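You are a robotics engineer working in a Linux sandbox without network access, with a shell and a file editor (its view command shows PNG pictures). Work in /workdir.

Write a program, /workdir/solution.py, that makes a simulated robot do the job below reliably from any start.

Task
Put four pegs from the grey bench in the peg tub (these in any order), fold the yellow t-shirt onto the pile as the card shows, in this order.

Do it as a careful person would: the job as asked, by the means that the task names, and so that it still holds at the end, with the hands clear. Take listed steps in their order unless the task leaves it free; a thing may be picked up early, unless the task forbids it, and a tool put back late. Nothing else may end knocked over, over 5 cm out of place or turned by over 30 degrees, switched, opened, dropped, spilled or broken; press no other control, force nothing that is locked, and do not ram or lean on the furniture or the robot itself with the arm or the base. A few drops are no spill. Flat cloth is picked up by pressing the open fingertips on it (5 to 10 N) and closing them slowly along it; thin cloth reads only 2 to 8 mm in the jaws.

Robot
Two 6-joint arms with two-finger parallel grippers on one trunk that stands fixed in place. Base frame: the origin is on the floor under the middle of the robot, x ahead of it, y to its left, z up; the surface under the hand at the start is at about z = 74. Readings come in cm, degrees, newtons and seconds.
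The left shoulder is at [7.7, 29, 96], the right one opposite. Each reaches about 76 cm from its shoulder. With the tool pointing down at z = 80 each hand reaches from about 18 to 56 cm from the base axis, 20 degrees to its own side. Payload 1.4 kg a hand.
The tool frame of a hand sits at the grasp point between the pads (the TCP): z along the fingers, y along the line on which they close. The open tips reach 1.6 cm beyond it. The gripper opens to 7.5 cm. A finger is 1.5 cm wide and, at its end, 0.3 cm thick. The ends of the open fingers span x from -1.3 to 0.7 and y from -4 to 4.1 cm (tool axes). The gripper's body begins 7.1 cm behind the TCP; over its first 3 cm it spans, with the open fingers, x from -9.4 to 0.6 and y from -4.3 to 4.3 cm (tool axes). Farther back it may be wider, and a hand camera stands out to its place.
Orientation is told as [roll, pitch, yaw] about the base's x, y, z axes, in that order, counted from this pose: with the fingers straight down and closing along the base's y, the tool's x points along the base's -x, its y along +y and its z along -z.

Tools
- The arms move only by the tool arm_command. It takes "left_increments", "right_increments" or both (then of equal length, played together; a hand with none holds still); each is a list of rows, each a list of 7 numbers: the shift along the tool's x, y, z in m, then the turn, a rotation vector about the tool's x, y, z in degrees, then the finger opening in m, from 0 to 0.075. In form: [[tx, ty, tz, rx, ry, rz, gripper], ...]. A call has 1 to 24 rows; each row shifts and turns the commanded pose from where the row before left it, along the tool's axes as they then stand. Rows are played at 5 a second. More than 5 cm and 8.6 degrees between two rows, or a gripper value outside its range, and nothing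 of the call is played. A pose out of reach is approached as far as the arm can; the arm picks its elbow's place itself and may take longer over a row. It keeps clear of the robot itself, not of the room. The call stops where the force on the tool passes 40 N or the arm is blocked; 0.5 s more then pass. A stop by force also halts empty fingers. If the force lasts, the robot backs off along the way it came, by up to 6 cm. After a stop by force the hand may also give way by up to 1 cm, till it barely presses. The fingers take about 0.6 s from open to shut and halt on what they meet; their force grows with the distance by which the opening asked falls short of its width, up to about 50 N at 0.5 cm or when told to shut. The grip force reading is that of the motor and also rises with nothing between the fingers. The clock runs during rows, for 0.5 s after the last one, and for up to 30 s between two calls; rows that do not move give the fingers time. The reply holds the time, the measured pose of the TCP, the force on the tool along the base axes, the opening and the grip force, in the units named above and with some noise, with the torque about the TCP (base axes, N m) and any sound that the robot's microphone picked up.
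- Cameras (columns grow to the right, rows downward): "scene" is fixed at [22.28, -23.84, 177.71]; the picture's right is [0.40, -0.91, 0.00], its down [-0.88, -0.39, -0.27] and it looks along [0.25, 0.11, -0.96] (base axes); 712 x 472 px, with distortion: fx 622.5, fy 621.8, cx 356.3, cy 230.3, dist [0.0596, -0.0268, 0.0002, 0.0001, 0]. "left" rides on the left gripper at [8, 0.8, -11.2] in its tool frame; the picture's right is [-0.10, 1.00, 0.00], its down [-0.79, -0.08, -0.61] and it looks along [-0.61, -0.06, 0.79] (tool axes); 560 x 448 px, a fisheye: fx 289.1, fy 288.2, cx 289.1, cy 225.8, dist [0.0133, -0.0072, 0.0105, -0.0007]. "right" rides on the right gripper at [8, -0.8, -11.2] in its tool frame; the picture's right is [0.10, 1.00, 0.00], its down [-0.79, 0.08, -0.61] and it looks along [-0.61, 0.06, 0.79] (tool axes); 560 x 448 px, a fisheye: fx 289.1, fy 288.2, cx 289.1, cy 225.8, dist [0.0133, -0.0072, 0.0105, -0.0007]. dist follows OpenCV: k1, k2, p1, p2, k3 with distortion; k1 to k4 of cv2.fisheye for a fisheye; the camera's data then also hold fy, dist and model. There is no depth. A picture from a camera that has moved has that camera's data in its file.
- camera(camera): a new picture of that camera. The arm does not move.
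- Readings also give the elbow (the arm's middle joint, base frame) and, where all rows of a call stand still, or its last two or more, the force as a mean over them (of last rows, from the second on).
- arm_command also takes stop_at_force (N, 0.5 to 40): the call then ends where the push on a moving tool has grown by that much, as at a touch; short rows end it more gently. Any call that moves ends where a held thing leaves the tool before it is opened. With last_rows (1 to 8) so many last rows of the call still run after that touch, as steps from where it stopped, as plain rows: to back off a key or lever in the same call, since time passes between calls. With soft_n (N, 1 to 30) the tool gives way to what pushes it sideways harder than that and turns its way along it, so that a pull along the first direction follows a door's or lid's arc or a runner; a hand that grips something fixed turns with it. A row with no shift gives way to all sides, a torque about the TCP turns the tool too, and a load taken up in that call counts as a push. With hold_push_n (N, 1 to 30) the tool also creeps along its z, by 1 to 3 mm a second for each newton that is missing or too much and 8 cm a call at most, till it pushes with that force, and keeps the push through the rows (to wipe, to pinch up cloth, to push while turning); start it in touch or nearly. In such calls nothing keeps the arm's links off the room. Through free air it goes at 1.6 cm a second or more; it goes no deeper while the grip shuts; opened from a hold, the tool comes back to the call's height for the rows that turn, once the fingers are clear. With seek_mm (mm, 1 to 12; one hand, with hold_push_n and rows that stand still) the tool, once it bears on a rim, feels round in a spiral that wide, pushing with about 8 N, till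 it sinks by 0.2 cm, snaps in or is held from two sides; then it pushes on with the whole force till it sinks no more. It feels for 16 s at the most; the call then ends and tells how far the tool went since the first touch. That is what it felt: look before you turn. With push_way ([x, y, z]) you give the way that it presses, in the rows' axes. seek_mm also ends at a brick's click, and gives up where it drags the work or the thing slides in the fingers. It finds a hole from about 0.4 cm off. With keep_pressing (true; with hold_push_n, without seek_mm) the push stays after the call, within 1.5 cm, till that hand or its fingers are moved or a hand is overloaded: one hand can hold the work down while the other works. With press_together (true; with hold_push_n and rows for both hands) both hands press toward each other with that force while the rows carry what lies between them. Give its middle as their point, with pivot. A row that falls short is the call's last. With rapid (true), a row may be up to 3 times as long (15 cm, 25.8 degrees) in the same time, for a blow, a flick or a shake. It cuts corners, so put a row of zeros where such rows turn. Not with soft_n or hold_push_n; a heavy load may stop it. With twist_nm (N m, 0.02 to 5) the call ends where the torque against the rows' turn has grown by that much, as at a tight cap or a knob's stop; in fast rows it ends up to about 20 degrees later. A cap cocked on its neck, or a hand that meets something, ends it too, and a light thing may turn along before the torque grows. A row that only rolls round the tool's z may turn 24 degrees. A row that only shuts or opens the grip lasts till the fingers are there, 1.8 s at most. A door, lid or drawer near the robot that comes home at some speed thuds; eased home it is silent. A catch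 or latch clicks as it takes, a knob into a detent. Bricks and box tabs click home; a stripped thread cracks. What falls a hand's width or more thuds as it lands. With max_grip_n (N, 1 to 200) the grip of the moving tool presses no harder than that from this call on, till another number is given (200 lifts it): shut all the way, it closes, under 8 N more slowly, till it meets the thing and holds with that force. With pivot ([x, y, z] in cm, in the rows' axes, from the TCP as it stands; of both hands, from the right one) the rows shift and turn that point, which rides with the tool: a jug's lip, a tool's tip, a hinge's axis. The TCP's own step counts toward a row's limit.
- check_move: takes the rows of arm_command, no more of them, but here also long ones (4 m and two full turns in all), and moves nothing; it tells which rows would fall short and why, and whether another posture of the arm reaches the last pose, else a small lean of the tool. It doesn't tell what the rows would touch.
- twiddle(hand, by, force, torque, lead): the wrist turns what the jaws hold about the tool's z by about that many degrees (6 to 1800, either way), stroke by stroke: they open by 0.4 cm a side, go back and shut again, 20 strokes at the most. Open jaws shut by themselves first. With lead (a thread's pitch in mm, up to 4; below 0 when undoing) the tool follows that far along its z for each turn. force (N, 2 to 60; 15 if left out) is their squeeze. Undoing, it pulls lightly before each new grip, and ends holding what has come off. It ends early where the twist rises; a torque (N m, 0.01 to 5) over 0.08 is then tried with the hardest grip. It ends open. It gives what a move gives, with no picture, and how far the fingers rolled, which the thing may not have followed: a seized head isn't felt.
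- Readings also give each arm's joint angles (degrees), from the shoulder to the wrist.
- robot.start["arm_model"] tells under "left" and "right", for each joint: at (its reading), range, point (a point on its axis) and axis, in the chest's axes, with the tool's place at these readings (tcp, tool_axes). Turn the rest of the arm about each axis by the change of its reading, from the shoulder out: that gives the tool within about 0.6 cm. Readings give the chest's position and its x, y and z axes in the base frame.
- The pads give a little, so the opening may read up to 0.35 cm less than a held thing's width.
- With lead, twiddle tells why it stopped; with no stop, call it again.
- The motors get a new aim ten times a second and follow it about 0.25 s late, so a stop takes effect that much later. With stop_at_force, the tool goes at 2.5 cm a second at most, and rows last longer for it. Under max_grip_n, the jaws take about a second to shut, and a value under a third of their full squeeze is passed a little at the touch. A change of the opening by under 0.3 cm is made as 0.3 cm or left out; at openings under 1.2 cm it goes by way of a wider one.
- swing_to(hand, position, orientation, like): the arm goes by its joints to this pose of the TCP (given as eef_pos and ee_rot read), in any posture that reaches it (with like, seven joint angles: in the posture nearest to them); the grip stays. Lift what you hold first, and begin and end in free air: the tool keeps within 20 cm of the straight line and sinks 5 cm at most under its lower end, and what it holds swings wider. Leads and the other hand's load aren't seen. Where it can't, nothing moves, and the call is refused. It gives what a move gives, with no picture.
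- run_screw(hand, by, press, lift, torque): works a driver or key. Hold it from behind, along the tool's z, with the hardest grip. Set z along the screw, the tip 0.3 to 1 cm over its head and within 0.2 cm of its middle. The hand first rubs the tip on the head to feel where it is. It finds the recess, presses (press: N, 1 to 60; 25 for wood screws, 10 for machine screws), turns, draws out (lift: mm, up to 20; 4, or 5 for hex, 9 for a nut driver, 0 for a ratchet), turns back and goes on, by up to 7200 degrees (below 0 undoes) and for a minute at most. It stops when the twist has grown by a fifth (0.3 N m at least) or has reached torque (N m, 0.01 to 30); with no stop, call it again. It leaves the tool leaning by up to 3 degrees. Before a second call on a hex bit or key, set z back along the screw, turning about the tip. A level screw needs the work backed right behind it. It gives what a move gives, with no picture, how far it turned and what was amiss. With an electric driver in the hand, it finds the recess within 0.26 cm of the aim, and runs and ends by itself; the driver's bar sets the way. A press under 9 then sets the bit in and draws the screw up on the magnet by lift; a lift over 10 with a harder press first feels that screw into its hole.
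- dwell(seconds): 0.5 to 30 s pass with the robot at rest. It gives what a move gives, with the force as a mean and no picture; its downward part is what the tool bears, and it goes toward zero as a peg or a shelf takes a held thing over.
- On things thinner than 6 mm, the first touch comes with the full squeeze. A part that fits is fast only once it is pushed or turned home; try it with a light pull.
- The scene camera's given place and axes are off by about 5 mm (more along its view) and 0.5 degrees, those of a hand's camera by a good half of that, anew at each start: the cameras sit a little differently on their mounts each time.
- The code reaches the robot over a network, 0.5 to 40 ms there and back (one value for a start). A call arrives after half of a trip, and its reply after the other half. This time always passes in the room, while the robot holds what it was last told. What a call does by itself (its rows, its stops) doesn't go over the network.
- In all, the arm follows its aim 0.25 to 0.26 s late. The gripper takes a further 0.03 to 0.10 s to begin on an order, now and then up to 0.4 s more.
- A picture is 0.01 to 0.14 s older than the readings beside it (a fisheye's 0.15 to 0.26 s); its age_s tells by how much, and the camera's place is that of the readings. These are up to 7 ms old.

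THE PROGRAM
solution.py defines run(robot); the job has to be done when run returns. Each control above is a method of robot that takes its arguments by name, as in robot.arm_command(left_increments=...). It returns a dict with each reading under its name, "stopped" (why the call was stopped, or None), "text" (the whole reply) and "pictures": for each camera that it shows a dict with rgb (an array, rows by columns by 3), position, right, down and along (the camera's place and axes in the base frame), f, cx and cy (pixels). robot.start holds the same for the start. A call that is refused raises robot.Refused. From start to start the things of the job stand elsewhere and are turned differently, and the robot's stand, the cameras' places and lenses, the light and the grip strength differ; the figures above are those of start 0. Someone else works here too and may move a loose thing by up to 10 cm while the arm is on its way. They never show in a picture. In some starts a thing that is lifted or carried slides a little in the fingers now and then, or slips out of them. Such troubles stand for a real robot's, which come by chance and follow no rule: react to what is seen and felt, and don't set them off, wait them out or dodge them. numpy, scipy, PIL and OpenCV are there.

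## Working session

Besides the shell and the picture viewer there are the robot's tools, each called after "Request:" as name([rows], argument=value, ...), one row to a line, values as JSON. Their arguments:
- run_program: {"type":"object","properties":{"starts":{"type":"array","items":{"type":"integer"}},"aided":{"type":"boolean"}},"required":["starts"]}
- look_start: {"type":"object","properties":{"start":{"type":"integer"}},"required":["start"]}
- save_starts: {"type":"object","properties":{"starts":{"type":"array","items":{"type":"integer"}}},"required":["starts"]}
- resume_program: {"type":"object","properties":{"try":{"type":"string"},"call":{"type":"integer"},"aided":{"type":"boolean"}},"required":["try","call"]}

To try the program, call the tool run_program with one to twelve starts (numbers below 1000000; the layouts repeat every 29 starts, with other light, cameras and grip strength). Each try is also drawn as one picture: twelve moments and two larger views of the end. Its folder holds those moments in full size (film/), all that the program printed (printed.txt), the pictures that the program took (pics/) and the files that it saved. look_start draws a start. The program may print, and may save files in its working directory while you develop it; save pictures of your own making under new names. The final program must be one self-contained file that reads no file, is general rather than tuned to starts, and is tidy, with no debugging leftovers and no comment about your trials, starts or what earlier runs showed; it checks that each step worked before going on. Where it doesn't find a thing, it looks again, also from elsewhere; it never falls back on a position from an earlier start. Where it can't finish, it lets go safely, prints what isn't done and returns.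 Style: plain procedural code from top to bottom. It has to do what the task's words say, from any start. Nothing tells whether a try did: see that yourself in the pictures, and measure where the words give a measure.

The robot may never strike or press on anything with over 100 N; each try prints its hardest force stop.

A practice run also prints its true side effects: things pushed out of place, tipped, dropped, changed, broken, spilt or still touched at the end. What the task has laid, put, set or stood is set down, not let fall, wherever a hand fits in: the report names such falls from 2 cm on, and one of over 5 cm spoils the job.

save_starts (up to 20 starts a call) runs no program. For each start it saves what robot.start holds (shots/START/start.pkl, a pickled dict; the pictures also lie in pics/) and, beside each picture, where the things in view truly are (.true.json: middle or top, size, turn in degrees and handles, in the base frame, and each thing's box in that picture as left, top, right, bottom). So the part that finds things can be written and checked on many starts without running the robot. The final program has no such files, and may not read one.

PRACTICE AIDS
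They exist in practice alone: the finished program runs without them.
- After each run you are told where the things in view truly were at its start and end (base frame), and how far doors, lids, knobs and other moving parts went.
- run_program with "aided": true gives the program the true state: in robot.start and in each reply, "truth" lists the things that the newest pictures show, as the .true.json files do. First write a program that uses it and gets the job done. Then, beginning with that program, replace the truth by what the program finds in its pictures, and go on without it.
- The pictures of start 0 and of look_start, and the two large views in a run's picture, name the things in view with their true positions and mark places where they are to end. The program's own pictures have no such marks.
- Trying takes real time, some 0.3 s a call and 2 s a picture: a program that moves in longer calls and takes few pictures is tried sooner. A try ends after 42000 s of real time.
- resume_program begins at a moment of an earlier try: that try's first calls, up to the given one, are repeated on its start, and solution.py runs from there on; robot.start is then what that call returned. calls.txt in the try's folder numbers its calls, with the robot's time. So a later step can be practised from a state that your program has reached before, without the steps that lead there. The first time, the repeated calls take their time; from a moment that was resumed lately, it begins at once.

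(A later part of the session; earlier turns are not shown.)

```bash
cd /workdir; cat src/a_core.py src/b_sight.py
```

```text
"""Put four pegs in the tub, then fold the yellow t-shirt onto the pile as the card shows.

Lengths are in cm and angles in degrees, in the base frame. Arm postures are six joint angles.
"""
import itertools

import cv2
import numpy as np
from scipy import ndimage, optimize
from scipy.spatial.transform import Rotation

HANDS = ("left", "right")
OTHER = {"left": "right", "right": "left"}
BASE = {"left": np.array([6.0, 30.0, 96.0]), "right": np.array([6.0, -30.0, 96.0])}
PLATE = np.array([16.7, 44.0, 86.0])
JOINT_LOW = np.array([-140.0, -80.0, 18.0, -85.0, 8.0, -115.0])
JOINT_HIGH = np.array([140.0, 112.0, 170.0, 85.0, 172.0, 115.0])
TUCKED = np.array([0.0, 92.0, 76.0, 90.0, 0.0])
ALL_ROUND = np.arange(-180, 180, 5.0)
UP = np.array([0.0, 0.0, 1.0])
DOWN = np.diag([-1.0, 1.0, -1.0])
BENCH = 74.0
PEG_SEEN = BENCH + 1.0
TUB_HEIGHT = 4.5
TUB_RADIUS = 5.6
TUB_SEEN = BENCH + 3.6
PILE_SEEN = BENCH + 3.5
CARD_SLOPE = 2.7
PEGS = 4
PEG_OPENING = 3.6
LENGTH, BREADTH = 43.5, 30.6
PINCH = 3.5
PRESS = 0.65
HEM_SHIFT = 37.0
AT_HEM, AT_SLEEVE = 7.2, 8.8
DRAG_PRESS = 1.0
WIDE = 7.4
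FOLD_TRIES = 3

# What the hand hides in the picture of its own camera.
SHUT_FINGERS = np.array([[284, 184], [306, 184], [372, 285], [384, 322], [425, 332], [425, 448], [150, 448],
                         [150, 332], [200, 322], [214, 285]])
OPEN_FINGERS = np.array([[205, 170], [390, 165], [505, 305], [480, 448], [110, 448], [95, 315]])

# Top views of the bench are images on this grid: rows run toward the robot, columns to its right.
CELL = 0.25
GRID_X, GRID_Y = np.meshgrid(np.arange(100, -25, -CELL), np.arange(75, -100, -CELL), indexing="ij")
GRID = np.stack([GRID_X, GRID_Y], -1)

# Balls that cover the hand (tool frame) and the arm as they are, and as the robot keeps them off its other arm.
HAND_BALLS = np.array([[-1.5, 2.5, -3], [-1.5, -2.5, -3], [-7.5, 2.5, -9], [-7.5, -2.5, -9], [-1.5, 2.5, -9],
                       [-1.5, -2.5, -9], [8.3, 0, -11.6], [3.5, 0, -12], [-4.45, 0, -13]])
BALL_RADII = np.array([2.0] * 8 + [4.5] * 10)
ZONE_BALLS = np.array([[-1, 4.8, -1.2], [-1, -4.8, -1.2], [-9.6, 6.4, -8.9], [-9.6, -6.4, -8.9], [-0.6, 6.7, -10.4],
                       [-0.6, -6.7, -10.4], [-4.4, 3.6, -17.8], [-4.4, -3.6, -17.8], [8.9, 0, -13], [-8.4, 0, -19.8]])
ZONE_RADII = np.array([1.5, 1.5, 1.6, 1.6, 1.3, 1.3, 3.2, 3.2, 1.9, 4.6, 2.9, 5.7, 4.8, 4.8, 4.8, 9, 6, 5, 5])
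ON_ROBOT = 3

state = {}


class Trouble(Exception):
    """A step could not be planned or did not work."""


# ---------------------------------------------------------------- geometry

def vec(*values):
    return np.array(values, float)


def norm(v):
    return np.linalg.norm(v, axis=-1)


def unit(angle):
    return np.stack([np.cos(np.radians(angle)), np.sin(np.radians(angle))], -1)


def heading(v):
    return np.degrees(np.arctan2(v[..., 1], v[..., 0]))


def wrap(angle, period=360):
    return (angle + period / 2) % period - period / 2


def short_of(room, margin):
    return np.clip(margin - room, 0, None)


def at(xy, z):
    """Points with these ground positions and heights."""
    xy, z = np.broadcast_arrays(np.asarray(xy, float), np.asarray(z, float)[..., None])
    return np.concatenate([xy, z[..., :1]], -1)


def turned(rotvec):
    rotvec = np.asarray(rotvec, float)
    return Rotation.from_rotvec(rotvec.reshape(-1, 3), degrees=True).as_matrix().reshape(rotvec.shape + (3,))


def placed(shape, origin, angle):
    """A flat shape, its first axis turned to this angle and its origin put there; one for each origin."""
    origin, angle = np.asarray(origin)[..., None, :], np.asarray(angle)[..., None]
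    return origin + shape[:, :1] * unit(angle) + shape[:, 1:] * unit(angle + 90)


def cell(xy):
    row = np.clip(np.rint((GRID_X[0, 0] - xy[..., 0]) / CELL), 0, GRID_X.shape[0] - 1)
    column = np.clip(np.rint((GRID_Y[0, 0] - xy[..., 1]) / CELL), 0, GRID_X.shape[1] - 1)
    return np.nan_to_num(row).astype(int), np.nan_to_num(column).astype(int)


def depth(mask):
    """For each cell, how far it lies inside the mask; below zero outside of it."""
    inside = cv2.distanceTransform(mask.astype(np.uint8), cv2.DIST_L2, 5)
    outside = cv2.distanceTransform((~mask).astype(np.uint8), cv2.DIST_L2, 5)
    return np.clip(np.where(mask, inside - 0.5, 0.5 - outside) * CELL, -200, 200)


def opened(mask, radius):
    return depth(depth(mask) > radius) > -radius


def closed(mask, radius):
    return depth(depth(mask) > -radius) > radius


def patches(mask, least):
    """The connected parts of a mask with at least this area, the largest first."""
    count, labels, stats, _ = cv2.connectedComponentsWithStats(mask.astype(np.uint8))
    order = sorted(range(1, count), key=lambda k: -stats[k, 4])
    return [labels == k for k in order if stats[k, 4] * CELL ** 2 >= least]


# ---------------------------------------------------------------- the arms

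def tool(yaw, tilt=0.0, toward=None):
    """Tool axes: fingers down, turned by yaw, then tilted so that they point toward that heading."""
    yaw, tilt, toward = np.broadcast_arrays(yaw, tilt, yaw if toward is None else toward)
    return turned(at(unit(toward - 90.0), 0) * tilt[..., None]) @ turned(UP * yaw[..., None]) @ DOWN


def bearing(hand, xy):
    return heading(np.asarray(xy)[..., :2] - BASE[hand][:2])


def chain(hand, joints):
    """TCP, tool axes and the places of shoulder, elbow, wrist and last joint."""
    base, shoulder, elbow, pitch, swing, roll = np.moveaxis(np.radians(joints), -1, 0)[..., None]
    out = np.concatenate([np.cos(base), np.sin(base), 0 * base], -1)
    side = np.cross(UP, out)
    upper, fore, link = (out * np.sin(t) + UP * np.cos(t)
                         for t in (shoulder, shoulder + elbow - 0.2402, shoulder + elbow + pitch))
    places = [BASE[hand] + 2 * out]
    for length, way in ((26.4, upper), (25.22, fore), (7.41, link)):
        places.append(places[-1] + length * way)
    z = link * np.sin(swing) + side * np.cos(swing)
    x = np.cross(side, link)
    x = x * np.cos(roll) + np.cross(z, x) * np.sin(roll)
    return places[-1] + 16.6 * z + 4.45 * x, np.stack([x, np.cross(z, x), z], -1), places


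def pose_of(hand, joints):
    return chain(hand, joints)[:2]


def solve(hand, tcp, axes, limited=True):
    """The joints that give this pose; NaN where there are none."""
    x, z = axes[..., 0], axes[..., 2]
    last = tcp - 16.6 * z - 4.45 * x - BASE[hand]
    base = heading(last)
    out, side = at(unit(base), 0), at(unit(base + 90), 0)
    pitch = np.arctan2((z * out).sum(-1), z[..., 2]) % (2 * np.pi)
    far = (last * out).sum(-1) - 2 - 7.41 * np.sin(pitch)
    high = last[..., 2] - 7.41 * np.cos(pitch)
    bend = np.arccos(np.clip((far ** 2 + high ** 2 - 26.4 ** 2 - 25.22 ** 2) / (2 * 26.4 * 25.22), -1, 1))
    shoulder = np.arctan2(far, high) - np.arctan2(25.22 * np.sin(bend), 26.4 + 25.22 * np.cos(bend))
    unrolled = np.cross(side, out * np.sin(pitch)[..., None] + UP * np.cos(pitch)[..., None])
    roll = np.arctan2((x * np.cross(z, unrolled)).sum(-1), (x * unrolled).sum(-1))
    swing = np.arccos(np.clip((z * side).sum(-1), -1, 1))
    joints = np.degrees(np.stack([np.radians(base), shoulder, bend + 0.2402, pitch - shoulder - bend - 0.2402,
                                  swing, roll], -1))
    if limited:
        motors = joints - state["offsets"][hand]
        cramped = motors[..., 2] - motors[..., 1] > 175
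        joints[((motors < JOINT_LOW) | (motors > JOINT_HIGH)).any(-1) | (bend < 0.2) | cramped] = np.nan
    return joints


def balls(hand, joints, cover=HAND_BALLS):
    """Middles of the balls that cover a hand and its arm."""
    tcp, axes, (shoulder, elbow, wrist, last) = chain(hand, joints)
    arm = [last, wrist] + [wrist + (elbow - wrist) * k for k in (0.25, 0.5, 0.75, 1)]
    arm += [elbow + (shoulder - elbow) * k for k in (0.33, 0.67, 1)]
    return np.concatenate([tcp[..., None, :] + cover @ np.swapaxes(axes, -1, -2), np.stack(arm, -2)], -2)


def on_plate(points):
    """Whether these places are over the robot's own top plate."""
    return (points[..., 0] < PLATE[0]) & (abs(points[..., 1]) < PLATE[1])


def set_heights(heights):
    """Keep a map of how high things stand, widened for each size of ball."""
    heights = np.where(on_plate(GRID), np.maximum(heights, PLATE[2] + 1.5), heights)
    state["heights"] = {}
    for radius in set(BALL_RADII):
        disc = cv2.getStructuringElement(cv2.MORPH_ELLIPSE, (2 * int(radius / CELL) + 1,) * 2)
        state["heights"][radius] = cv2.dilate(heights.astype(np.float32), disc)


def headroom(hand, joints):
    """How far the hand and arm, but for the fingertips, stay above everything; below zero if out of reach."""
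    middles = balls(hand, joints)
    room = [middles[..., k, 2] - radius - state["heights"][radius][cell(middles[..., k, :])]
            for k, radius in enumerate(BALL_RADII[:-ON_ROBOT])]
    as_read = balls(hand, joints - state["offsets"][hand], ZONE_BALLS)[..., :-ON_ROBOT, :]
    as_read[..., 1] = abs(as_read[..., 1])
    off_plate = (norm(np.maximum(as_read - PLATE, 0)) - ZONE_RADII[:-ON_ROBOT]).min(-1)
    return np.nan_to_num(np.minimum(np.min(room, 0), 4 * (off_plate - 0.7)), nan=-99)


def leeway(hand, joints, other=None):
    """How far the whole hand and arm stay off everything, the other arm included."""
    other = aim_joints(OTHER[hand]) if other is None else other
    tcp = pose_of(hand, joints)[0]
    tips = tcp[..., 2] - 2.6 - state["heights"][4.5][cell(tcp)]
    apart = gap({hand: joints, OTHER[hand]: other}) - 2.5
    return np.nan_to_num(np.min([headroom(hand, joints), tips, apart], 0), nan=-99)


def gap(joints):
    """How far the two arms stay apart, both truly and by their motors' readings."""
    gaps = []
    for read in (0, 1):
        left, right = (balls(hand, joints[hand] - read * state["offsets"][hand], ZONE_BALLS) for hand in HANDS)
        apart = norm(left[..., :, None, :] - right[..., None, :, :]) - ZONE_RADII - ZONE_RADII[:, None]
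        gaps.append(apart.min((-1, -2)) + 2 * (1 - read))
    return np.nan_to_num(np.minimum(*gaps), nan=-99)


def postures(hand, tcp, yaw, margin=0.3):
    """For each point, joints that put the TCP there, as upright and as near to this yaw as they can; else NaN."""
    tilts = np.r_[np.arange(0, 50, 3.0), np.arange(50, 111, 6.0), -8, -16, -24, 10, 20, 30, 40, 50]
    inward = np.arange(len(tilts)) >= len(tilts) - 5
    facing = bearing(hand, tcp)[..., None]
    roll = np.clip(wrap(np.asarray(yaw)[..., None] - facing), -105, 105)
    joints = solve(hand, tcp[..., None, :], tool(facing + roll, tilts, np.where(inward, 180, facing)))
    cost = np.where(headroom(hand, joints) > margin, abs(tilts) + 2 * short_of(joints[..., 2], 30), np.inf)
    best = np.take_along_axis(joints, cost.argmin(-1)[..., None, None], -2)[..., 0, :]
    return np.where(np.isfinite(cost.min(-1))[..., None], best, np.nan)


def tip_drop(axes, opening):
    """How far the lowest fingertip is under the TCP."""
    x, y, z = np.moveaxis(axes[..., 2, :], -1, 0)
    return np.maximum(0.8 * x, -0.7 * x) + abs(y) * (opening / 2 + 0.2) - 1.6 * z


def choices(*options):
    """Every combination of these options, as one flat array for each."""
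    return [grid.ravel().astype(float) for grid in np.meshgrid(*options)]


def read_pose(hand):
    reply = state["reply"]
    axes = Rotation.from_euler("xyz", reply[hand + "_ee_rot"], degrees=True).as_matrix() @ DOWN
    return vec(*reply[hand + "_eef_pos"]), axes


def read_joints(hand):
    """Where the joints truly are."""
    return solve(hand, *read_pose(hand), limited=False) + state["offsets"][hand]


def aim_joints(hand):
    """Where the joints were last told to be."""
    return solve(hand, *state["aim"][hand], limited=False) + state["offsets"][hand]


def aim_point(hand):
    return pose_of(hand, aim_joints(hand))[0]


def lag(hand):
    """How far the TCP stays off its aim."""
    return pose_of(hand, read_joints(hand))[0] - aim_point(hand)


def width(hand):
    return state["reply"][hand + "_width"]


def holds(hand):
    return width(hand) > 0.05 and state["opening"][hand] == 0


# ---------------------------------------------------------------- moving

def between(ways, shares):
    """Postures at these places along a list of postures, counted in steps of the list."""
    return np.stack([np.interp(shares, np.arange(len(ways)), joint) for joint in np.transpose(ways)], -1)


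def paced(ways, step):
    """Rows of postures for each hand that follow its way at an even speed, the hands in step."""
    count = len(next(iter(ways.values()))) - 1
    shares = np.linspace(0, count, 30 * count + 1)
    effort = np.full(len(shares) - 1, 1e-6)
    for hand, way in ways.items():
        tcp, axes = pose_of(hand, between(way, shares))
        turn = Rotation.from_matrix(np.swapaxes(axes[:-1], 1, 2) @ axes[1:]).magnitude()
        effort = np.max([effort, norm(np.diff(tcp, axis=0)) / step, np.degrees(turn) / 7.9], 0)
    total = np.concatenate([[0], np.cumsum(effort)])
    shares = np.interp(np.linspace(0, total[-1], int(np.ceil(total[-1])) + 1)[1:], total, shares)
    return {hand: between(way, shares) for hand, way in ways.items()}


def move(*legs, step=4.6, opening=None, rest=0, **options):
    """Play legs of {hand: postures to pass}, with the fingers going to this opening, then rest some rows."""
    ways = {hand: [aim_joints(hand)] for hand in legs[0]}
    for leg in legs:
        for hand, rows in paced({h: [ways[h][-1], *leg[h]] for h in leg}, step).items():
            ways[hand] += list(rows)
    ways = {hand: np.array(way[1:] + way[-1:] * rest) for hand, way in ways.items()}
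    if opening is not None:
        state["opening"].update(dict.fromkeys(ways, opening))
    while len(next(iter(ways.values()))):
        rows = {hand + "_increments": rows_through(hand, way[:24]) for hand, way in ways.items()}
        ways = {hand: way[24:] for hand, way in ways.items()}
        reply = state["reply"] = state["robot"].arm_command(**rows, **options)
        if reply["stopped"] or "out of reach" in reply["text"]:
            log("STOP", reply["stopped"], [l for l in reply["text"].split("\n") if "reach" in l], *map(aim_joints, ways))  #dev
            short = max(norm(lag(hand)) for hand in ways)
            state["aim"].update({hand: read_pose(hand) for hand in ways})
            if reply["stopped"] or short > 3:
                raise Trouble(reply["stopped"] or "a move fell short")
            if len(next(iter(ways.values()))):
                move(ways, step=step, **options)
            return


def rows_through(hand, way):
    """The rows that take a hand from its aim through these postures, the last of which becomes its aim."""
    rows = []
    for goal in zip(*pose_of(hand, way - state["offsets"][hand])):
        (tcp, axes), state["aim"][hand] = state["aim"][hand], goal
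        turn = Rotation.from_matrix(axes.T @ goal[1]).as_rotvec(degrees=True)
        rows.append(np.r_[(goal[0] - tcp) @ axes / 100, turn, state["opening"][hand] / 100].tolist())
< truncated lines 352-383 >
...lifts[0], *detour, lifts[1]], np.linspace(0, len(detour) + 1, 60)), other).min()
        if room > best[0] + 0.3:
            best = room, [lifts[0]], detour + [lifts[1]], [goal]
        if best[0] > 1.5:
            break
    if best[0] < min(0, gap({hand: start, OTHER[hand]: other}) - 2.5) - 0.5:
        return None
    legs = []
    for leg in best[1:]:
        if abs(leg[-1] - start).max() > 0.01 or len(leg) > 1:
            legs.append({hand: leg})
        start = leg[-1]
    return legs or [{hand: [goal]}]


def parked(hand):
    return np.r_[60 if hand == "left" else -75, TUCKED]


def travel(goals, opening=None, rest=0):
    """Take the hands to these postures one after the other, by way of their parking places if need be."""
    aside = [[]] + [[(hand, parked(hand)) for hand in hands] for count in (1, 2)
                    for hands in itertools.permutations(HANDS, count) if not any(map(holds, hands))]
    for first, then in itertools.product(aside, itertools.permutations(goals.items())):
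        places, trips = {hand: aim_joints(hand) for hand in HANDS}, []
        for hand, goal in first + list(then):
            trips.append(route(hand, places[hand], goal, places[OTHER[hand]]))
            places[hand] = goal
            if trips[-1] is None:
                break
        else:
            for legs in trips:
                move(*legs, opening=opening if list(legs[0])[0] in goals else None, rest=rest)
            return
    raise Trouble("there is no clear way for the hands")


def rise(hands, height, opening=None):
    """Lift these hands straight up, as far as they can go."""
    goals = {}
    for hand in hands:
        lifts = (raised(hand, aim_joints(hand), height * share) for share in (1, 0.6, 0.3))
        goals[hand] = [next((lift for lift in lifts if lift is not None), aim_joints(hand))]
    move(goals, opening=opening)


def park(hand):
    """Take a hand out of the way, to its own side."""
    if abs(parked(hand) - aim_joints(hand)).max() > 8:
        travel({hand: parked(hand)})


def wake(robot):
    state.clear()
    state.update(robot=robot, reply=robot.start, offsets={}, skew={}, tint={}, mount={}, misses=dict.fromkeys(HANDS, 0))
    for hand in HANDS:
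        state["offsets"][hand], state["skew"][hand], state["tint"][hand] = np.zeros(6), np.zeros(3), np.zeros(3)
        tcp, axes = read_pose(hand)
        picture = robot.start["pictures"][hand]
        state["mount"][hand] = (picture["position"] - tcp) @ axes, axes.T @ frame_of(picture)
    state["aim"] = {hand: read_pose(hand) for hand in HANDS}
    state["opening"] = {hand: min(width(hand), 7.5) for hand in HANDS}
    far = np.min([norm(GRID - BASE[hand][:2]) for hand in HANDS], 0)
    set_heights(np.clip(BENCH + CARD_SLOPE * np.maximum(far - 54, GRID_X - 58), BENCH + 7, BENCH + 27))


# ---------------------------------------------------------------- seeing

def frame_of(picture):
    return np.stack([picture["right"], picture["down"], picture["along"]], 1)


def snapshot(hand):
    """A picture from a hand once it has come to rest, with the motor angles at which it was taken."""
    for _ in range(8):
        before = read_pose(hand)[0]
        state["reply"] = state["robot"].dwell(seconds=0.5)
        if norm(read_pose(hand)[0] - before) < 0.08:
            break
    if norm(lag(hand)) > 1.8:
        log("resync", hand, lag(hand))  #dev
        state["aim"][hand] = read_pose(hand)
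    reply = state["robot"].camera(camera=hand)
    state["truth"] = reply.get("truth")  #dev
    picture = reply["pictures"][hand]
    place, frame = state["mount"][hand]
    axes = frame_of(picture) @ frame.T
    motors = solve(hand, picture["position"] - axes @ place, axes, limited=False)
    hidden = SHUT_FINGERS if width(hand) < 1.2 else OPEN_FINGERS
    view = dict(picture, hand=hand, motors=motors, hidden=hidden, other=read_joints(OTHER[hand]))
    state.setdefault("views", []).append(dict(view, rgb=None, truth=state["truth"], ncall=CALLS[0]))  #dev
    return view


def lens(view):
    """Where the camera truly was, and its axes."""
    hand = view["hand"]
    tcp, axes = pose_of(hand, view["motors"] + state["offsets"][hand])
    place, frame = state["mount"][hand]
    return tcp + axes @ place, axes @ frame @ turned(state["skew"][hand])


def pixels(view, points):
    place, frame = lens(view)
    local = (points - place) @ frame
    side = norm(local[..., :2]) + 1e-9
    angle = np.minimum(np.arctan2(side, local[..., 2]), 1.3)
    spread = angle * np.polyval([*view["dist"][::-1], 1], angle ** 2)
    return local[..., :2] * (spread / side)[..., None] * (view["f"], view["fy"]) + (view["cx"], view["cy"])


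def clear_field(view):
    """The part of a picture that shows the room and not the robot."""
    clear = np.zeros(view["rgb"].shape[:2], np.uint8)
    cv2.circle(clear, (int(view["cx"]), int(view["cy"])), int(view["f"] * 1.04), 1, -1)
    cv2.fillPoly(clear, [view["hidden"]], 0)
    middles = balls(OTHER[view["hand"]], view["other"])
    for pixel, size in zip(pixels(view, middles), (BALL_RADII + 3) / norm(middles - lens(view)[0])):
        cv2.circle(clear, tuple(pixel.astype(int).tolist()), int(min(size, 1) * view["f"]), 0, -1)
    return cv2.erode(clear, np.ones((5, 5)), borderValue=0)


def is_grey(colours):
    red, green, blue = np.moveaxis(colours, -1, 0)
    return (abs(red - blue) < 0.11) & (abs(red - green) < 0.075)


def top_view(view, z):
    """A picture laid on the grid at this height, and how well each cell is seen.

    The colours are logarithms, with the bench at zero. Highlights are stretched, as the camera clips them.
    """
    place = lens(view)[0]
    points = at(GRID, z)
    where = pixels(view, points).astype(np.float32)
    colours = cv2.remap(view["rgb"].astype(np.float32), where, None, cv2.INTER_LINEAR)
    colours = np.log(colours + 8 * np.maximum(colours - 244, 0) + 4)
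    colours = cv2.GaussianBlur(colours, (0, 0), 0.6) - state["tint"][view["hand"]]
    over_plate = place + (points - place) * (place[2] - PLATE[2]) / (place[2] - z)
    seen = (cv2.remap(clear_field(view), where, None, cv2.INTER_NEAREST) > 0) & ~on_plate(over_plate)
    distance = norm(points - place)
    quality = seen * (place[2] - z) / distance * (30 / np.maximum(distance, 30)) ** 2
    grey = colours[is_grey(colours) & (quality > 0.15), 1]
    return colours - (np.percentile(grey, 40) if len(grey) else np.log(130)), quality


def mosaic(views, z):
    """One top view made of the best parts of several pictures."""
    colours, quality = top_view(views[0], z)
    for view in views[1:]:
        more, better = top_view(view, z)
        colours = np.where((better > quality)[..., None], more, colours)
        quality = np.maximum(quality, better)
    return colours, quality


def coloured(colours, name):
    red, green, blue = np.moveaxis(colours, -1, 0)
    if name == "red":
        return (red - green > 0.7) & (red - blue > 0.7)
    if name == "yellow":
        return (green - blue > 0.5) & (red > green) & (red - green < 0.6)
    if name == "green":
        return (green - red > 0.25) & (green > blue - 0.05)
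    if name == "wood":
        return (red - blue > 0.26) & (red - green < 0.5) & (red > -0.7)
    return is_grey(colours) & (abs(green) < 0.3)


def outline(mask):
    contours = cv2.findContours(mask.astype(np.uint8), cv2.RETR_EXTERNAL, cv2.CHAIN_APPROX_NONE)[0]
    columns, rows = max(contours, key=len)[:, 0].T
    return GRID[rows, columns]


def covered(corners):
    """The cells inside the convex outline of these points."""
    rows, columns = cell(corners)
    hull = cv2.convexHull(np.stack([columns, rows], 1).astype(np.int32))
    return cv2.fillPoly(np.zeros(GRID_X.shape, np.uint8), [hull], 1) > 0


def box_of(mask):
    """Middle, heading of the long side, length and breadth of the smallest rectangle round a mask."""
    middle, sides, angle = cv2.minAreaRect(outline(mask).astype(np.float32))
    return vec(*middle), angle + 90 * (sides[1] > sides[0]), max(sides) + CELL, min(sides) + CELL


def rim_of(mask, near=0.5, far=2.0):
    """The cells just round a mask."""
    return depth(mask).clip(-far, -near) == depth(mask)


def whole(mask, quality):
    return quality[rim_of(mask, 0, 0.6)].min() > 0.05


def find_tub(view):
    """The middle of the red tub, if this picture shows all of it."""
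    colours, quality = top_view(view, TUB_SEEN)
    for patch in patches(closed(coloured(colours, "red") & (quality > 0), 3), 55)[:1]:
        inside = depth(covered(outline(patch)))
        if 4.3 < inside.max() < 7 and whole(patch, quality):
            return GRID[inside > inside.max() - 0.3].mean(0)


def find_sail(view, z=PILE_SEEN):
    """The top shirt of the pile and the middle of the white sail printed on it, if this picture shows the sail."""
    colours, quality = top_view(view, z)
    for patch in patches(coloured(colours, "green") & (quality > 0), 120):
        top = opened(ndimage.binary_fill_holes(closed(patch, 2.5)), 1)
        sail = (depth(top) > 0.5) & (colours[..., 0] > 0.1) & (abs(colours[..., 0] - colours[..., 2]) < 0.2)
        if top.sum() * CELL ** 2 < 600 and 18 < sail.sum() * CELL ** 2 < 65 and whole(closed(sail, 1), quality):
            return top, GRID[sail].mean(0)


def slab_of(points):
    """Middle and heading of a patch, and how far its length and breadth are off a peg's."""
    spreads, ways = np.linalg.eigh(np.cov(points.T))
    return points.mean(0), heading(ways[:, 1]), abs(np.sqrt(12 * spreads) - (2.0, 7.9))


def find_pegs(view, pairs=False):
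    """Middle and heading of each peg that lies on the bench in this picture: by itself, or else against another."""
    colours, quality = top_view(view, PEG_SEEN)
    pegs = []
    cloth = depth(state["shirt"] if pairs else opened(coloured(colours, "yellow"), 1.2)) > -0.5
    for patch in patches(closed(coloured(colours, "wood") & ~cloth & (quality > 0), 0.4), 26 if pairs else 6):
        if patch.sum() * CELL ** 2 > (55 if pairs else 26) or not whole(patch, quality):
            continue
        points = GRID[patch]
        slabs = [slab_of(points)]
        if pairs:
            along = points @ unit(np.arange(0, 180, 10)).T
            halves = [half for share in (44, 50, 56) for half in (along > np.percentile(along, share, axis=0)).T]
            slabs = min(([slab_of(points[half]), slab_of(points[~half])] for half in halves),
                        key=lambda pair: norm(np.r_[pair[0][2], pair[1][2]]))
        bare = (is_grey(colours) | cloth & (not pairs))[rim_of(patch)].mean()
        if bare > (0.75 if pairs else 0.55) and all((off < (1.3, 1.6)).all() for _, _, off in slabs):
            pegs += [(middle, angle) for middle, angle, _ in slabs]
    return pegs


def viewpoint(hand, target, height, roll=0.0, least_tilt=0.0):
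    """A posture with the TCP at this height whose camera has the target in its clear field."""
    facing = bearing(hand, target)
    axes = tool(facing + roll, np.arange(least_tilt, 71, 5.0), facing)
    sight, place = axes @ vec(-0.2, 0, 0.98), axes @ state["mount"][hand][0]
    joints = solve(hand, at(target, BENCH) - sight * (BENCH - height - place[:, 2:]) / sight[:, 2:] - place, axes)
    joints = joints[leeway(hand, joints) > 2]
    return joints[0] if len(joints) else None


def look_from(hand, joints):
    travel({hand: joints}, opening=0, rest=2)
    return snapshot(hand)


# ---------------------------------------------------------------- getting to know the bench and the arms

def learn_tint(views):
    """Take the bench round the tub and the shirt for grey."""
    found = []
    for view in views:
        colours, quality = top_view(view, BENCH)
        for patch in patches((coloured(colours, "red") | coloured(colours, "yellow")) & (quality > 0.12), 50):
            found.append(np.median(colours[rim_of(patch, 2, 8) & (quality > 0)], 0))
    found = [tint - tint[1] for tint in found if abs(tint - tint[1]).max() < 0.27]
    if found:
        state["tint"][views[0]["hand"]] += np.median(found, 0)
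    return bool(found)


def sight_lines(views):
    """Match the pegs, the tub and the sail between pictures: their places, and each picture's rays to them."""
    sightings = []
    for view in views:
        tub, sail = find_tub(view), find_sail(view)
        points = [at(middle, PEG_SEEN) for middle, _ in find_pegs(view)]
        points += [] if tub is None else [at(tub, TUB_SEEN)]
        sightings.append((view, np.reshape(points, (-1, 3)), None if sail is None else at(sail[1], PILE_SEEN)))
    sails = [sail for _, _, sail in sightings if sail is not None]
    counts = np.array([len(points) for _, points, _ in sightings])
    if (counts > 1).sum() < 4 or not sails:
        raise Trouble("the pegs, the tub and the pile were not seen well enough")
    marks = sightings[np.where(counts > 5, 0, counts).argmax()][1]
    lines = []
    for view, points, sail in sightings:
        matches = [] if sail is None else [(sail, len(marks))]
        if len(points) > 1:
            shifts = (marks[:, None] - points).reshape(-1, 3) * (1, 1, 0)
            misses = norm((marks[:, None] - points - shifts[:, None, None]) * (1, 1, 9))
            misses = misses[(misses.min(1).clip(0, 3).sum(1) + 0.1 * norm(shifts)).argmin()]
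            matches += [(point, miss.argmin()) for point, miss in zip(points, misses.T) if miss.min() < 2.5]
        if matches:
            place, frame = lens(view)
            lines.append((view, (np.array([m[0] for m in matches]) - place) @ frame, [m[1] for m in matches]))
    return np.vstack([marks, np.median(sails, 0)]), lines


def calibrate(views):
    """Find the errors of the joints and cameras that make all pictures agree; give the sail's place."""
    marks, lines = sight_lines(views)
    blur = np.where(marks[:, 2] == TUB_SEEN, 0.018, 0.008)
    usual = np.r_[0, TUCKED]

    def misfit(guess):
        for hand, errors in zip(HANDS, guess[:18].reshape(2, 9)):
            state["offsets"][hand], state["skew"][hand] = errors[:6].copy(), errors[6:].copy()
        places = guess[18:].reshape(-1, 3)
        misses = [guess[:18] / np.tile([2.5] * 6 + [0.5, 0.2, 0.2], 2),
                  (places - marks)[:, 2] / np.where(marks[:, 2] == PEG_SEEN, 0.02, 0.5)]
        misses += [(pose_of(hand, usual + state["offsets"][hand])[0] - pose_of(hand, usual)[0]) / 0.7 for hand in HANDS]
        for view, rays, which in lines:
            place, frame = lens(view)
            rays = rays @ frame.T
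            miss = place + rays * (places[which, 2:] - place[2]) / rays[:, 2:] - places[which]
            miss = miss[:, :2] / (blur[which] * norm(rays) ** 2 / -rays[:, 2])[:, None]
            misses.append((miss / (1 + norm(miss)[:, None] ** 2 / 6) ** 0.4).ravel())
        return np.concatenate(misses)

    fit = optimize.least_squares(misfit, np.r_[np.zeros(18), marks.ravel()], max_nfev=40)
    log("calibrated", len(lines), np.median(abs(misfit(fit.x))), fit.x[:18], fit.x[-3:])  #dev
    misfit(fit.x)
    return fit.x[-3:]
```

```bash
cd /workdir; sed -n 350,385p src/a_core.py; cat src/c_bench.py; sed -n 1,260p src/e_cloth.py
```

```text
        turn = Rotation.from_matrix(axes.T @ goal[1]).as_rotvec(degrees=True)
        rows.append(np.r_[(goal[0] - tcp) @ axes / 100, turn, state["opening"][hand] / 100].tolist())
    return rows


def grip(hands, opening, rest=0, **options):
    move({hand: [aim_joints(hand)] for hand in hands}, opening=opening, rest=rest, **options)


def tilted(hand, tcp, axes):
    """The joints for these poses, with the tool tilted outward as far as it must be; NaN where that does not help."""
    tilts = turned(at(unit(bearing(hand, tcp) - 90), 0)[..., None, :] * np.arange(0, 60, 2.0)[:, None])
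    options = solve(hand, tcp[..., None, :], tilts @ axes[..., None, :, :])
    first = np.isnan(options[..., 0]).argmin(-1)
    return np.take_along_axis(options, first[..., None, None], -2)[..., 0, :]


def raised(hand, joints, rise):
    """The posture that much straight above this one; None if there is none."""
    tcp, axes = pose_of(hand, joints)
    joints = tilted(hand, tcp + UP * rise, axes)
    return None if np.isnan(joints[0]) else joints


def route(hand, start, goal, other):
    """Legs of a way between two postures that is clear of the room and of the other arm; None if there is none."""
    ends = [pose_of(hand, joints)[0] for joints in (start, goal)]
    tucked = [np.r_[joints[0], TUCKED] for joints in (start, goal)]
    best = -np.inf, None
    for height, detour in itertools.product((0, 83, 88, 95), ([], tucked, tucked[:1], tucked[1:])):
        lifts = [raised(hand, joints, max(0, height - tcp[2])) for joints, tcp in zip((start, goal), ends)]
        if any(lift is None for lift in lifts):
            continue
        room = leeway(hand, between([lifts[0], *detour, lifts[1]], np.linspace(0, len(detour) + 1, 60)), other).min()
        if room > best[0] + 0.3:
            best = room, [lifts[0]], detour + [lifts[1]], [goal]
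def learn_bench(views):
    """Map where the bench is, and how high the card stands on it."""
    colours, quality = mosaic(views, BENCH)
    bare = (coloured(colours, "bench") | coloured(colours, "yellow")) & (quality > 0.02)
    bare = patches(closed(opened(closed(bare, 0.3), 1.5), 3), 1000)
    if not bare:
        raise Trouble("the bench was not made out")
    state["card"] = np.zeros(GRID_X.shape)
    printed = is_grey(colours) & (abs(colours[..., 1]) > 0.3) & (quality > 0.02) & (norm(GRID) > 45)
    shirts = closed(opened(coloured(colours, "yellow") | coloured(colours, "green"), 2.5), 3)
    for card in patches(closed(opened(closed(printed & (depth(shirts) < -1.5), 2.5), 3), 8), 300)[:1]:
        inward = heading(GRID[card].mean(0)) + np.arange(-25, 46)
        front = np.percentile(GRID[card][::5] @ unit(inward).T, 0.5, axis=0) + np.arange(-1, 8, CELL)[:, None]
        feet = placed(np.stack(choices(0, np.arange(-90, 90)), 1), front[..., None] * unit(inward), inward)
        behind, before = (card[cell(feet + side * unit(inward)[:, None])].sum(-1) for side in (0.6, -0.6))
        row, column = np.unravel_index((behind - before).argmax(), front.shape)
        behind = GRID @ unit(inward[column]) - front[row, column]
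        state["card"] = np.clip(CARD_SLOPE * behind, 0, 28) * (depth(card) > -2)
    state["bench"] = ndimage.binary_fill_holes(bare[0]) & (state["card"] == 0)


def find_pile(view):
    """Middle and collar's heading, length and breadth of the pile's top shirt, if this picture shows its full size."""
    found = find_sail(view, state["pile_top"])
    if found:
        middle, angle, length, breadth = box_of(found[0])
        log("pile", middle, angle, length, breadth)  #dev
        if 20 < length < 23.5 and 16.6 < breadth < 19.5:
            return np.r_[middle, wrap(angle + 180 * ((found[1] - middle) @ unit(angle) > 0)), length, breadth]


def map_things(clothes=1):
    """Bring the maps of heights, with or without the clothes, and of the bench's free places up to date."""
    middle, (angle, length, breadth) = state["pile"][:2], state["pile"][2:]
    along, across = (abs((GRID - middle) @ unit(angle + turn)) for turn in (0, 90))
    pile = (along < length / 2 + 1) & (across < breadth / 2 + 1)
    tub = norm(GRID - state["tub"]) < TUB_RADIUS + 0.5
    set_heights(BENCH + np.max([state["card"], tub * TUB_HEIGHT, clothes * pile * (state["pile_top"] - BENCH),
                                clothes * state["shirt"] * state["heap"]], 0))
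    state["free_of_tub"] = depth(state["bench"] & ~pile)
    state["free"] = depth(state["bench"] & ~pile & ~tub)
    state["obstacles"] = -depth(pile | (state["card"] > 0))


def sweep(hand, facings):
    """Pictures of the bench from a near and a far place in each of these directions."""
    park(OTHER[hand])
    stands = [solve(hand, at(BASE[hand][:2] + far * unit(facing), z), tool(facing, tilt))
              for facing in facings for far, z, tilt in ((25, 103, 6), (46, 101, 20))]
    return [look_from(hand, joints) for joints in stands if leeway(hand, joints) > 0]


def views_of(hand, target, stands):
    """Pictures of a place, taken one at a time from each (height, roll, tilt) that the hand can take."""
    park(OTHER[hand])
    for stand in stands:
        joints = viewpoint(hand, target, *stand)
        if joints is not None:
            yield look_from(hand, joints)


def nearest_hand(xy):
    return min(HANDS, key=lambda hand: norm(xy - BASE[hand][:2]))


def seek(hand, find, place, what):
    """Look at a place, from elsewhere if need be, till this finder sees its thing."""
    for view in views_of(hand, place, ((96, 0, 0), (104, 0, 0), (98, 50, 0), (98, -50, 0), (112, 0, 20))):
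        found = find(view)
        if found is not None:
            return found
    raise Trouble(f"{what} was not found")


def sails_in(views):
    return [found[1] for found in map(find_sail, views) if found]


def get_to_know():
    """Survey the bench, calibrate the arms, find the tub, the pile and the shirt; give the pictures taken."""
    views = []
    for hand, facings, more in (("right", (-50, -5, 40), (70,)), ("left", (5, -40), (45, -70))):
        seen = sweep(hand, facings)
        if not learn_tint(seen):
            seen += sweep(hand, more)
            if not learn_tint(seen):
                raise Trouble("the bench was not found")
        views += seen
    sails = sails_in(views)
    if not sails or min(sail[0] for sail in sails) < 25:
        views += sweep("right", (-90,))
        sails = sails_in(views)
    pegs = [middle for view in views for middle, _ in find_pegs(view)]
    if not sails or not pegs:
        raise Trouble("the pile and the pegs were not both found")

    stands = ((100, 0, 0), (90, 70, 0), (100, 50, 15), (108, 0, 30), (100, -50, 15), (90, -70, 0), (88, 0, 20))
    close = []
    for hand in HANDS:
        close += views_of(hand, np.median(pegs, 0), stands)
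        learn_tint([view for view in views + close if view["hand"] == hand])
    over_pile = list(views_of(nearest_hand(sails[0]), np.median(sails, 0), stands))
    sail = calibrate(views + close + over_pile)
    learn_bench(views)

    colours, quality = mosaic(views, BENCH + 2)
    near_bench = (depth(closed(state["bench"], 12)) > 0) & (state["card"] == 0) & (quality > 0.05)
    tub, shirt = (patches(coloured(colours, name) & near_bench, 50) for name in ("red", "yellow"))
    if not tub or not shirt:
        raise Trouble("the tub and the shirt were not both found")
    place = GRID[tub[0]].mean(0)
    state["bench"] |= (depth(tub[0]) > -4) & (state["card"] == 0)
    state.update(shirt=shirt[0], heap=6, pile_top=sail[2])
    piles = [pile for pile in map(find_pile, over_pile) if pile is not None]
    state["pile"] = np.median(piles, 0) if piles else seek(nearest_hand(sail[:2]), find_pile, sail[:2], "the pile")
    state["tub"] = seek(nearest_hand(place), find_tub, place, "the tub")
    map_things()
    return views + close


# ---------------------------------------------------------------- handling cloth

def see_shirt(z=BENCH + 0.4):
    """Look till the whole shirt has been seen; keep its top view and give its colours."""
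    views, targets = [], [GRID[state["shirt"]].mean(0)]
    ground = (depth(state["bench"]) > -1.5) | (depth(closed(state["bench"], 15)) > 0) & (state["card"] < 5)
    for attempt in range(5):
        stands = ((110, 0, 0), (102, 0, 0), (102, 50, 0), (102, -50, 0))
        views += itertools.islice(views_of(nearest_hand(targets[-1]), targets[-1], stands), 1)
        found = []
        if views:
            colours, quality = mosaic(views, z)
            found = patches(closed(coloured(colours, "yellow") & ground & (quality > 0), 0.4), 60)
        if not found:
            views += sweep("left", (5, -40)) + sweep("right", (-50, -5, 40))
            continue
        unseen = [GRID[patch].mean(0) for patch in patches(rim_of(found[0], 0, 1.5) & ground & (quality < 0.22), 0.5)]
        unseen = [place for place in unseen if norm(place - targets).min() > 4]
        if not unseen:
            break
        targets.append(unseen[0])
    if not found:
        raise Trouble("the shirt is not on the bench")
    printed = (depth(found[0]) > -4) & ground & (colours[..., 2] - colours[..., 0] > 0.3) & (state["obstacles"] > 2)
    state["shirt"] = opened(ndimage.binary_fill_holes(found[0] | closed(printed | found[0], 0.6)), 0.4)
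    state["shirt"] = patches(state["shirt"], 0)[0]
    keep(colours)  #dev
    return colours


def corners_of(mask):
    """The convex corners of a mask: their places, the headings that lead into them, and their angles."""
    edge = ndimage.gaussian_filter1d(outline(mask), 1.5, axis=0, mode="wrap")
    before, after = (np.roll(edge, shift, 0) - edge for shift in (10, -10))
    angle = abs(wrap(heading(before) - heading(after)))
    angle[~mask[cell(edge + (before + after) / 2)]] = 180
    sharp = (angle == ndimage.minimum_filter1d(angle, 25, mode="wrap")) & (angle < 140)
    return edge[sharp], heading(before + after)[sharp], angle[sharp]


def pinch_options(hand, spot, yaw, fussy, period):
    """Costs and postures (over and on the cloth) of the pinches with level fingertips at a spot, the cheapest first.

    They close across about this yaw; with a period of 360 it also matters which finger is on which side.
    """
    turn, lean = choices(np.arange(-180, 180, 10), np.arange(-45, 53, 3))
    axes = tool(yaw + turn, lean)
    tcp = at(spot - 1.6 * axes[:, :2, 2], BENCH + tip_drop(axes, PINCH))
    ways = np.stack([solve(hand, tcp + height * UP, axes) for height in (3.5, -PRESS)], 1)
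    cost = 0.05 * abs(ways[:, 1, 5]) + 0.5 * abs(lean) + 0.5 * np.clip(35 - ways[:, 0, 2], 0, None)
    cost += fussy * abs(wrap(turn, period))
    able = np.flatnonzero((headroom(hand, ways).min(1) > -0.5) & (fussy * abs(wrap(turn, period)) < 46))
    order = able[np.argsort(cost[able])]
    return cost[order], ways[order]


def level_yaw(hand, joints):
    return heading(pose_of(hand, joints)[1][:, 1]) - 90


def plan_pinches(spots, yaws, fussy=0.3, period=180):
    """Postures of the best pinches for these hands at their spots; None if there are none."""
    options = {hand: pinch_options(hand, spots[hand], yaws[hand], fussy, period) for hand in spots}
    if not all(len(costs) for costs, _ in options.values()):
        return None
    if len(spots) == 1:
        return {hand: ways[0] for hand, (_, ways) in options.items()}
    costs = options["left"][0][:, None] + options["right"][0]
    order = np.argsort(costs, None)[:12000]
    for some in np.array_split(order, len(order) // 600 + 1):
        ways = {hand: options[hand][1][k] for hand, k in zip(HANDS, np.unravel_index(some, costs.shape))}
        apart = gap(ways).min(1) > 3
        if apart.any():
            return {hand: ways[hand][apart.argmax()] for hand in HANDS}


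def shifted(hand, joints, shift):
    """These postures with the TCP shifted, where the arm can do that."""
    tcp, axes = pose_of(hand, joints)
    moved = tilted(hand, tcp + shift, axes)
    return np.where(np.isnan(moved), joints, moved)


def seen_shift(hand, spot, z):
    """How far this hand sees the shirt's outline round a spot off from where the top view has it."""
    colours, quality = top_view(snapshot(hand), z)
    near = (norm(GRID - spot) < 9) & (depth(quality > 0.1) > 0.5)
    edge = GRID[near & (abs(depth(closed(coloured(colours, "yellow"), 0.4))) < 0.2)]
    shifts = np.stack(choices(*[np.arange(-2, 2.1, CELL)] * 2), 1)
    misfit = abs(depth(state["shirt"])[cell(edge - shifts[:, None])]).clip(0, 1.5).sum(1)
    return shifts[(misfit / max(len(edge), 30) + 0.08 * norm(shifts)).argmin()]


def approach(plans, opening, z=BENCH + 0.5):
    """Bring the hands over their pinches and let each check its place by its own camera; give the shifts found."""
    high = {hand: shifted(hand, plans[hand][0], 6 * UP) for hand in plans}
    if len(plans) == 2 and gap(high) < 2.5:
        high = {hand: plans[hand][0] for hand in plans}
    travel(high, opening=0)
    shifts = {hand: at(seen_shift(hand, pose_of(hand, plans[hand][1])[0][:2], z), 0) for hand in plans}
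    log("shifts", *shifts.values())  #dev
    for hand in plans:
        plans[hand] = shifted(hand, plans[hand], shifts[hand])
    move({hand: [plans[hand][0]] for hand in plans}, opening=opening, rest=1)
    return shifts


def press(goals, deep, harder=dict.fromkeys(HANDS, 0)):
    """Go down to these postures, and trim them till the fingertips bear on the cloth as hard as they should.

    An arm is the stiffer the nearer it works to its base, and so is told to go less deep there.
    """
    far = {hand: norm(pose_of(hand, goals[hand])[0][:2] - BASE[hand][:2]) for hand in goals}
    wanted = {hand: (deep + harder[hand]) * np.clip((far[hand] / 46) ** 2, 0.55, 1) for hand in goals}
    off = {hand: deep - wanted[hand] for hand in goals}
    for _ in range(4):
        goals = {hand: shifted(hand, goals[hand], UP * np.clip(off[hand], -0.7, 0.7)) for hand in goals}
        try:
            move({hand: [goals[hand]] for hand in goals}, step=2, rest=1)
        except Trouble:
            wanted = {hand: 0.7 * wanted[hand] for hand in goals}
            off = dict.fromkeys(goals, 0.6)
            continue
        off = {hand: lag(hand)[2] - wanted[hand] for hand in goals}
        log("press", *[np.r_[lag(hand), wanted[hand], state["reply"][hand + "_wrist_force"][2]] for hand in goals])  #dev
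        if max(map(abs, off.values())) < 0.35:
            return


def pinch(plans, opening=PINCH):
    """Press the open fingertips on the cloth and close them, harder and again where they come up empty."""
    empty = list(plans)
    for attempt in range(3):
        harder = {hand: 0.3 * attempt + 0.08 * min(state["misses"][hand], 3) for hand in empty}
        press({hand: plans[hand][1] for hand in empty}, PRESS, harder)
        grip(empty, 0)
        log("shut", *[round(width(hand), 2) for hand in plans])  #dev
        empty = [hand for hand in plans if width(hand) < 0.11]
        if not empty:
            return
        state["misses"].update({hand: state["misses"][hand] + 1 for hand in empty})
        move({hand: [plans[hand][0]] for hand in empty}, opening=opening + 0.7 * (attempt + 1))
    raise Trouble("the cloth could not be pinched")


def release(hands, opening=PINCH):
    grip(hands, opening, rest=1)
    rise(hands, 6)


def yaw_of(hand):
    """The yaw of a hand, as postures takes it."""
    joints = aim_joints(hand)
    tcp, axes = pose_of(hand, joints)
    facing = bearing(hand, tcp)
    tilt = np.degrees(np.arctan2(axes[:2, 2] @ unit(facing), -axes[2, 2]))
    return heading(axes[:, 1] @ tool(facing, tilt) @ DOWN) + facing - 90


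def carry(paths, yaws, step=4.6, rest=0):
    """Take the hands along these lists of points, in step, turning them evenly to these yaws."""
    ways = {}
    for hand, path in paths.items():
        facing = bearing(hand, path)
        first = wrap(yaw_of(hand) - bearing(hand, aim_point(hand)))
        rolls = np.linspace(first, np.clip(wrap(yaws[hand] - facing[-1]), -105, 105), len(path) + 1)[1:]
        ways[hand] = postures(hand, path, facing + rolls)
        for share, margin in ((1, -0.7), (0.5, -0.7), (0, -0.7), (0, -2)):
            others = postures(hand, path, facing + rolls * share, margin)
            ways[hand] = np.where(np.isnan(ways[hand]), others, ways[hand])
    both = {hand: ways.get(hand, aim_joints(hand)) for hand in HANDS}
    if gap(both).min() < -1:
        log("carry", gap(both), *[np.c_[paths[h], ways[h]] for h in paths])  #dev
        raise Trouble("the hands cannot take the cloth that way")
    move(ways, step=step, rest=rest)
    if not all(map(holds, paths)):
        raise Trouble("the cloth slipped")


def strain(hand, points):
    """How hard it is for a hand to work at these places on the bench: zero where it is easy."""
    far = norm(points - BASE[hand][:2])
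    near_robot = np.clip(25 - points[..., 0], 0, None) * (abs(points[..., 1]) < 60)
    return 0.1 * np.clip(far - 56, 0, None) ** 2 + 3 * np.clip(far - 67, 0, None) + 0.3 * near_robot ** 2


def sampled(headings, count=6000):
    """Places on the bench, spread evenly, each with one of these headings."""
    draw = np.random.default_rng(0)
    places = GRID[(state["free_of_tub"] > 1) & (norm(GRID) < 85)]
    return places[draw.integers(len(places), size=count)], draw.choice(headings, count)


def lay_path(end, trail, run, height):
    """Points from this high and this far toward the trailing heading down to the end of a lay."""
    shares = np.linspace(1, 0, 7)
    return at(end[:, None] + (run[:, None] * shares)[..., None] * unit(trail)[:, None],
              BENCH + 2.3 + height[:, None] * shares)


def best_lay(paths, cost):
    """Of the lays with these paths for the hands, the index of the cheapest that the arms can follow."""
    order = np.argsort(cost)
    for some in np.array_split(order[:1200], 8):
        ways = {hand: postures(hand, paths[hand][some], bearing(hand, paths[hand][some])) for hand in paths}
        able = np.all([~np.isnan(way).any((1, 2)) for way in ways.values()], 0)
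        if len(ways) == 2:
            able &= gap(ways).min(1) > 2
        if able.any():
            return some[able.argmax()]
    raise Trouble("there is no room to lay the shirt out")


def hold_points(middles, trail, span):
    """Where the left and the right hand are, this far apart across the trailing heading, round these middles."""
    across = at(unit(90 + wrap(trail, 180)), 0)[..., None, :] * span / 2
    return {"left": middles + across, "right": middles - across}


def lift_to(points, yaws):
    """Lift the cloth, upward first and then over, till the hands are at these points."""
    shares = np.linspace(0, 1, 7)[1:, None] ** vec(1.6, 1.6, 0.9)
    carry({hand: aim_point(hand) + (points[hand] - aim_point(hand)) * shares for hand in points}, yaws)


def stretch():
    """Draw the hands apart till the cloth between them is taut; give the span that it has."""
    for _ in range(16):
        across = aim_point("left") - aim_point("right")
        way = across / norm(across)
        held_back = (lag("right") - lag("left")) @ way
        log("span", norm(across), held_back)  #dev
        if held_back > 1.7 or norm(across) > 56:
            break
        carry({hand: (aim_point(hand) + way * side)[None] for hand, side in zip(HANDS, (1.5, -1.5))},
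              {hand: yaw_of(hand) for hand in HANDS}, rest=1)
    return norm(across) - held_back - 0.5


def plan_strip(hand, trails):
    """A path for one hand that draws what hangs from it into a strip toward one of these headings, both ends in reach."""
    end, trail = sampled(trails, 15000)
    run = np.resize(vec(68, 60, 52), len(end))
    paths = lay_path(end, trail, run, np.full(len(end), 51))
    room = state["free"][cell(placed(np.stack(choices(np.linspace(0, 48, 7), (-5, 5)), 1), end, trail))]
    cost = short_of(room, 5).sum(1) - 0.05 * np.minimum(room.min(1), 12) + 0.03 * abs(wrap(trail - 90, 180))
    cost += short_of(state["free"][cell(paths[:, 0])], 4) - 0.1 * run
    tips = end, end + 48 * unit(trail)
    cost += np.min([strain("left", left) + strain("right", right) for left, right in (tips, tips[::-1])], 0)
    cost += strain(hand, end) + 99 * (norm(paths[:, 0, :2] - BASE[hand][:2]) > 66)
    best = best_lay({hand: paths}, cost)
    log("strip", hand, end[best], trail[best], run[best], cost[best])  #dev
    return paths[best]


def lay_strip(hand, path):
    lift_to({hand: path[0]}, {hand: bearing(hand, path[0])})
    carry({hand: path[1:]}, {hand: bearing(hand, path[-1])})
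    release([hand])
    state.update(shirt=norm(GRID - path[4, :2]) < 5, held=path[-1:, :2])
```

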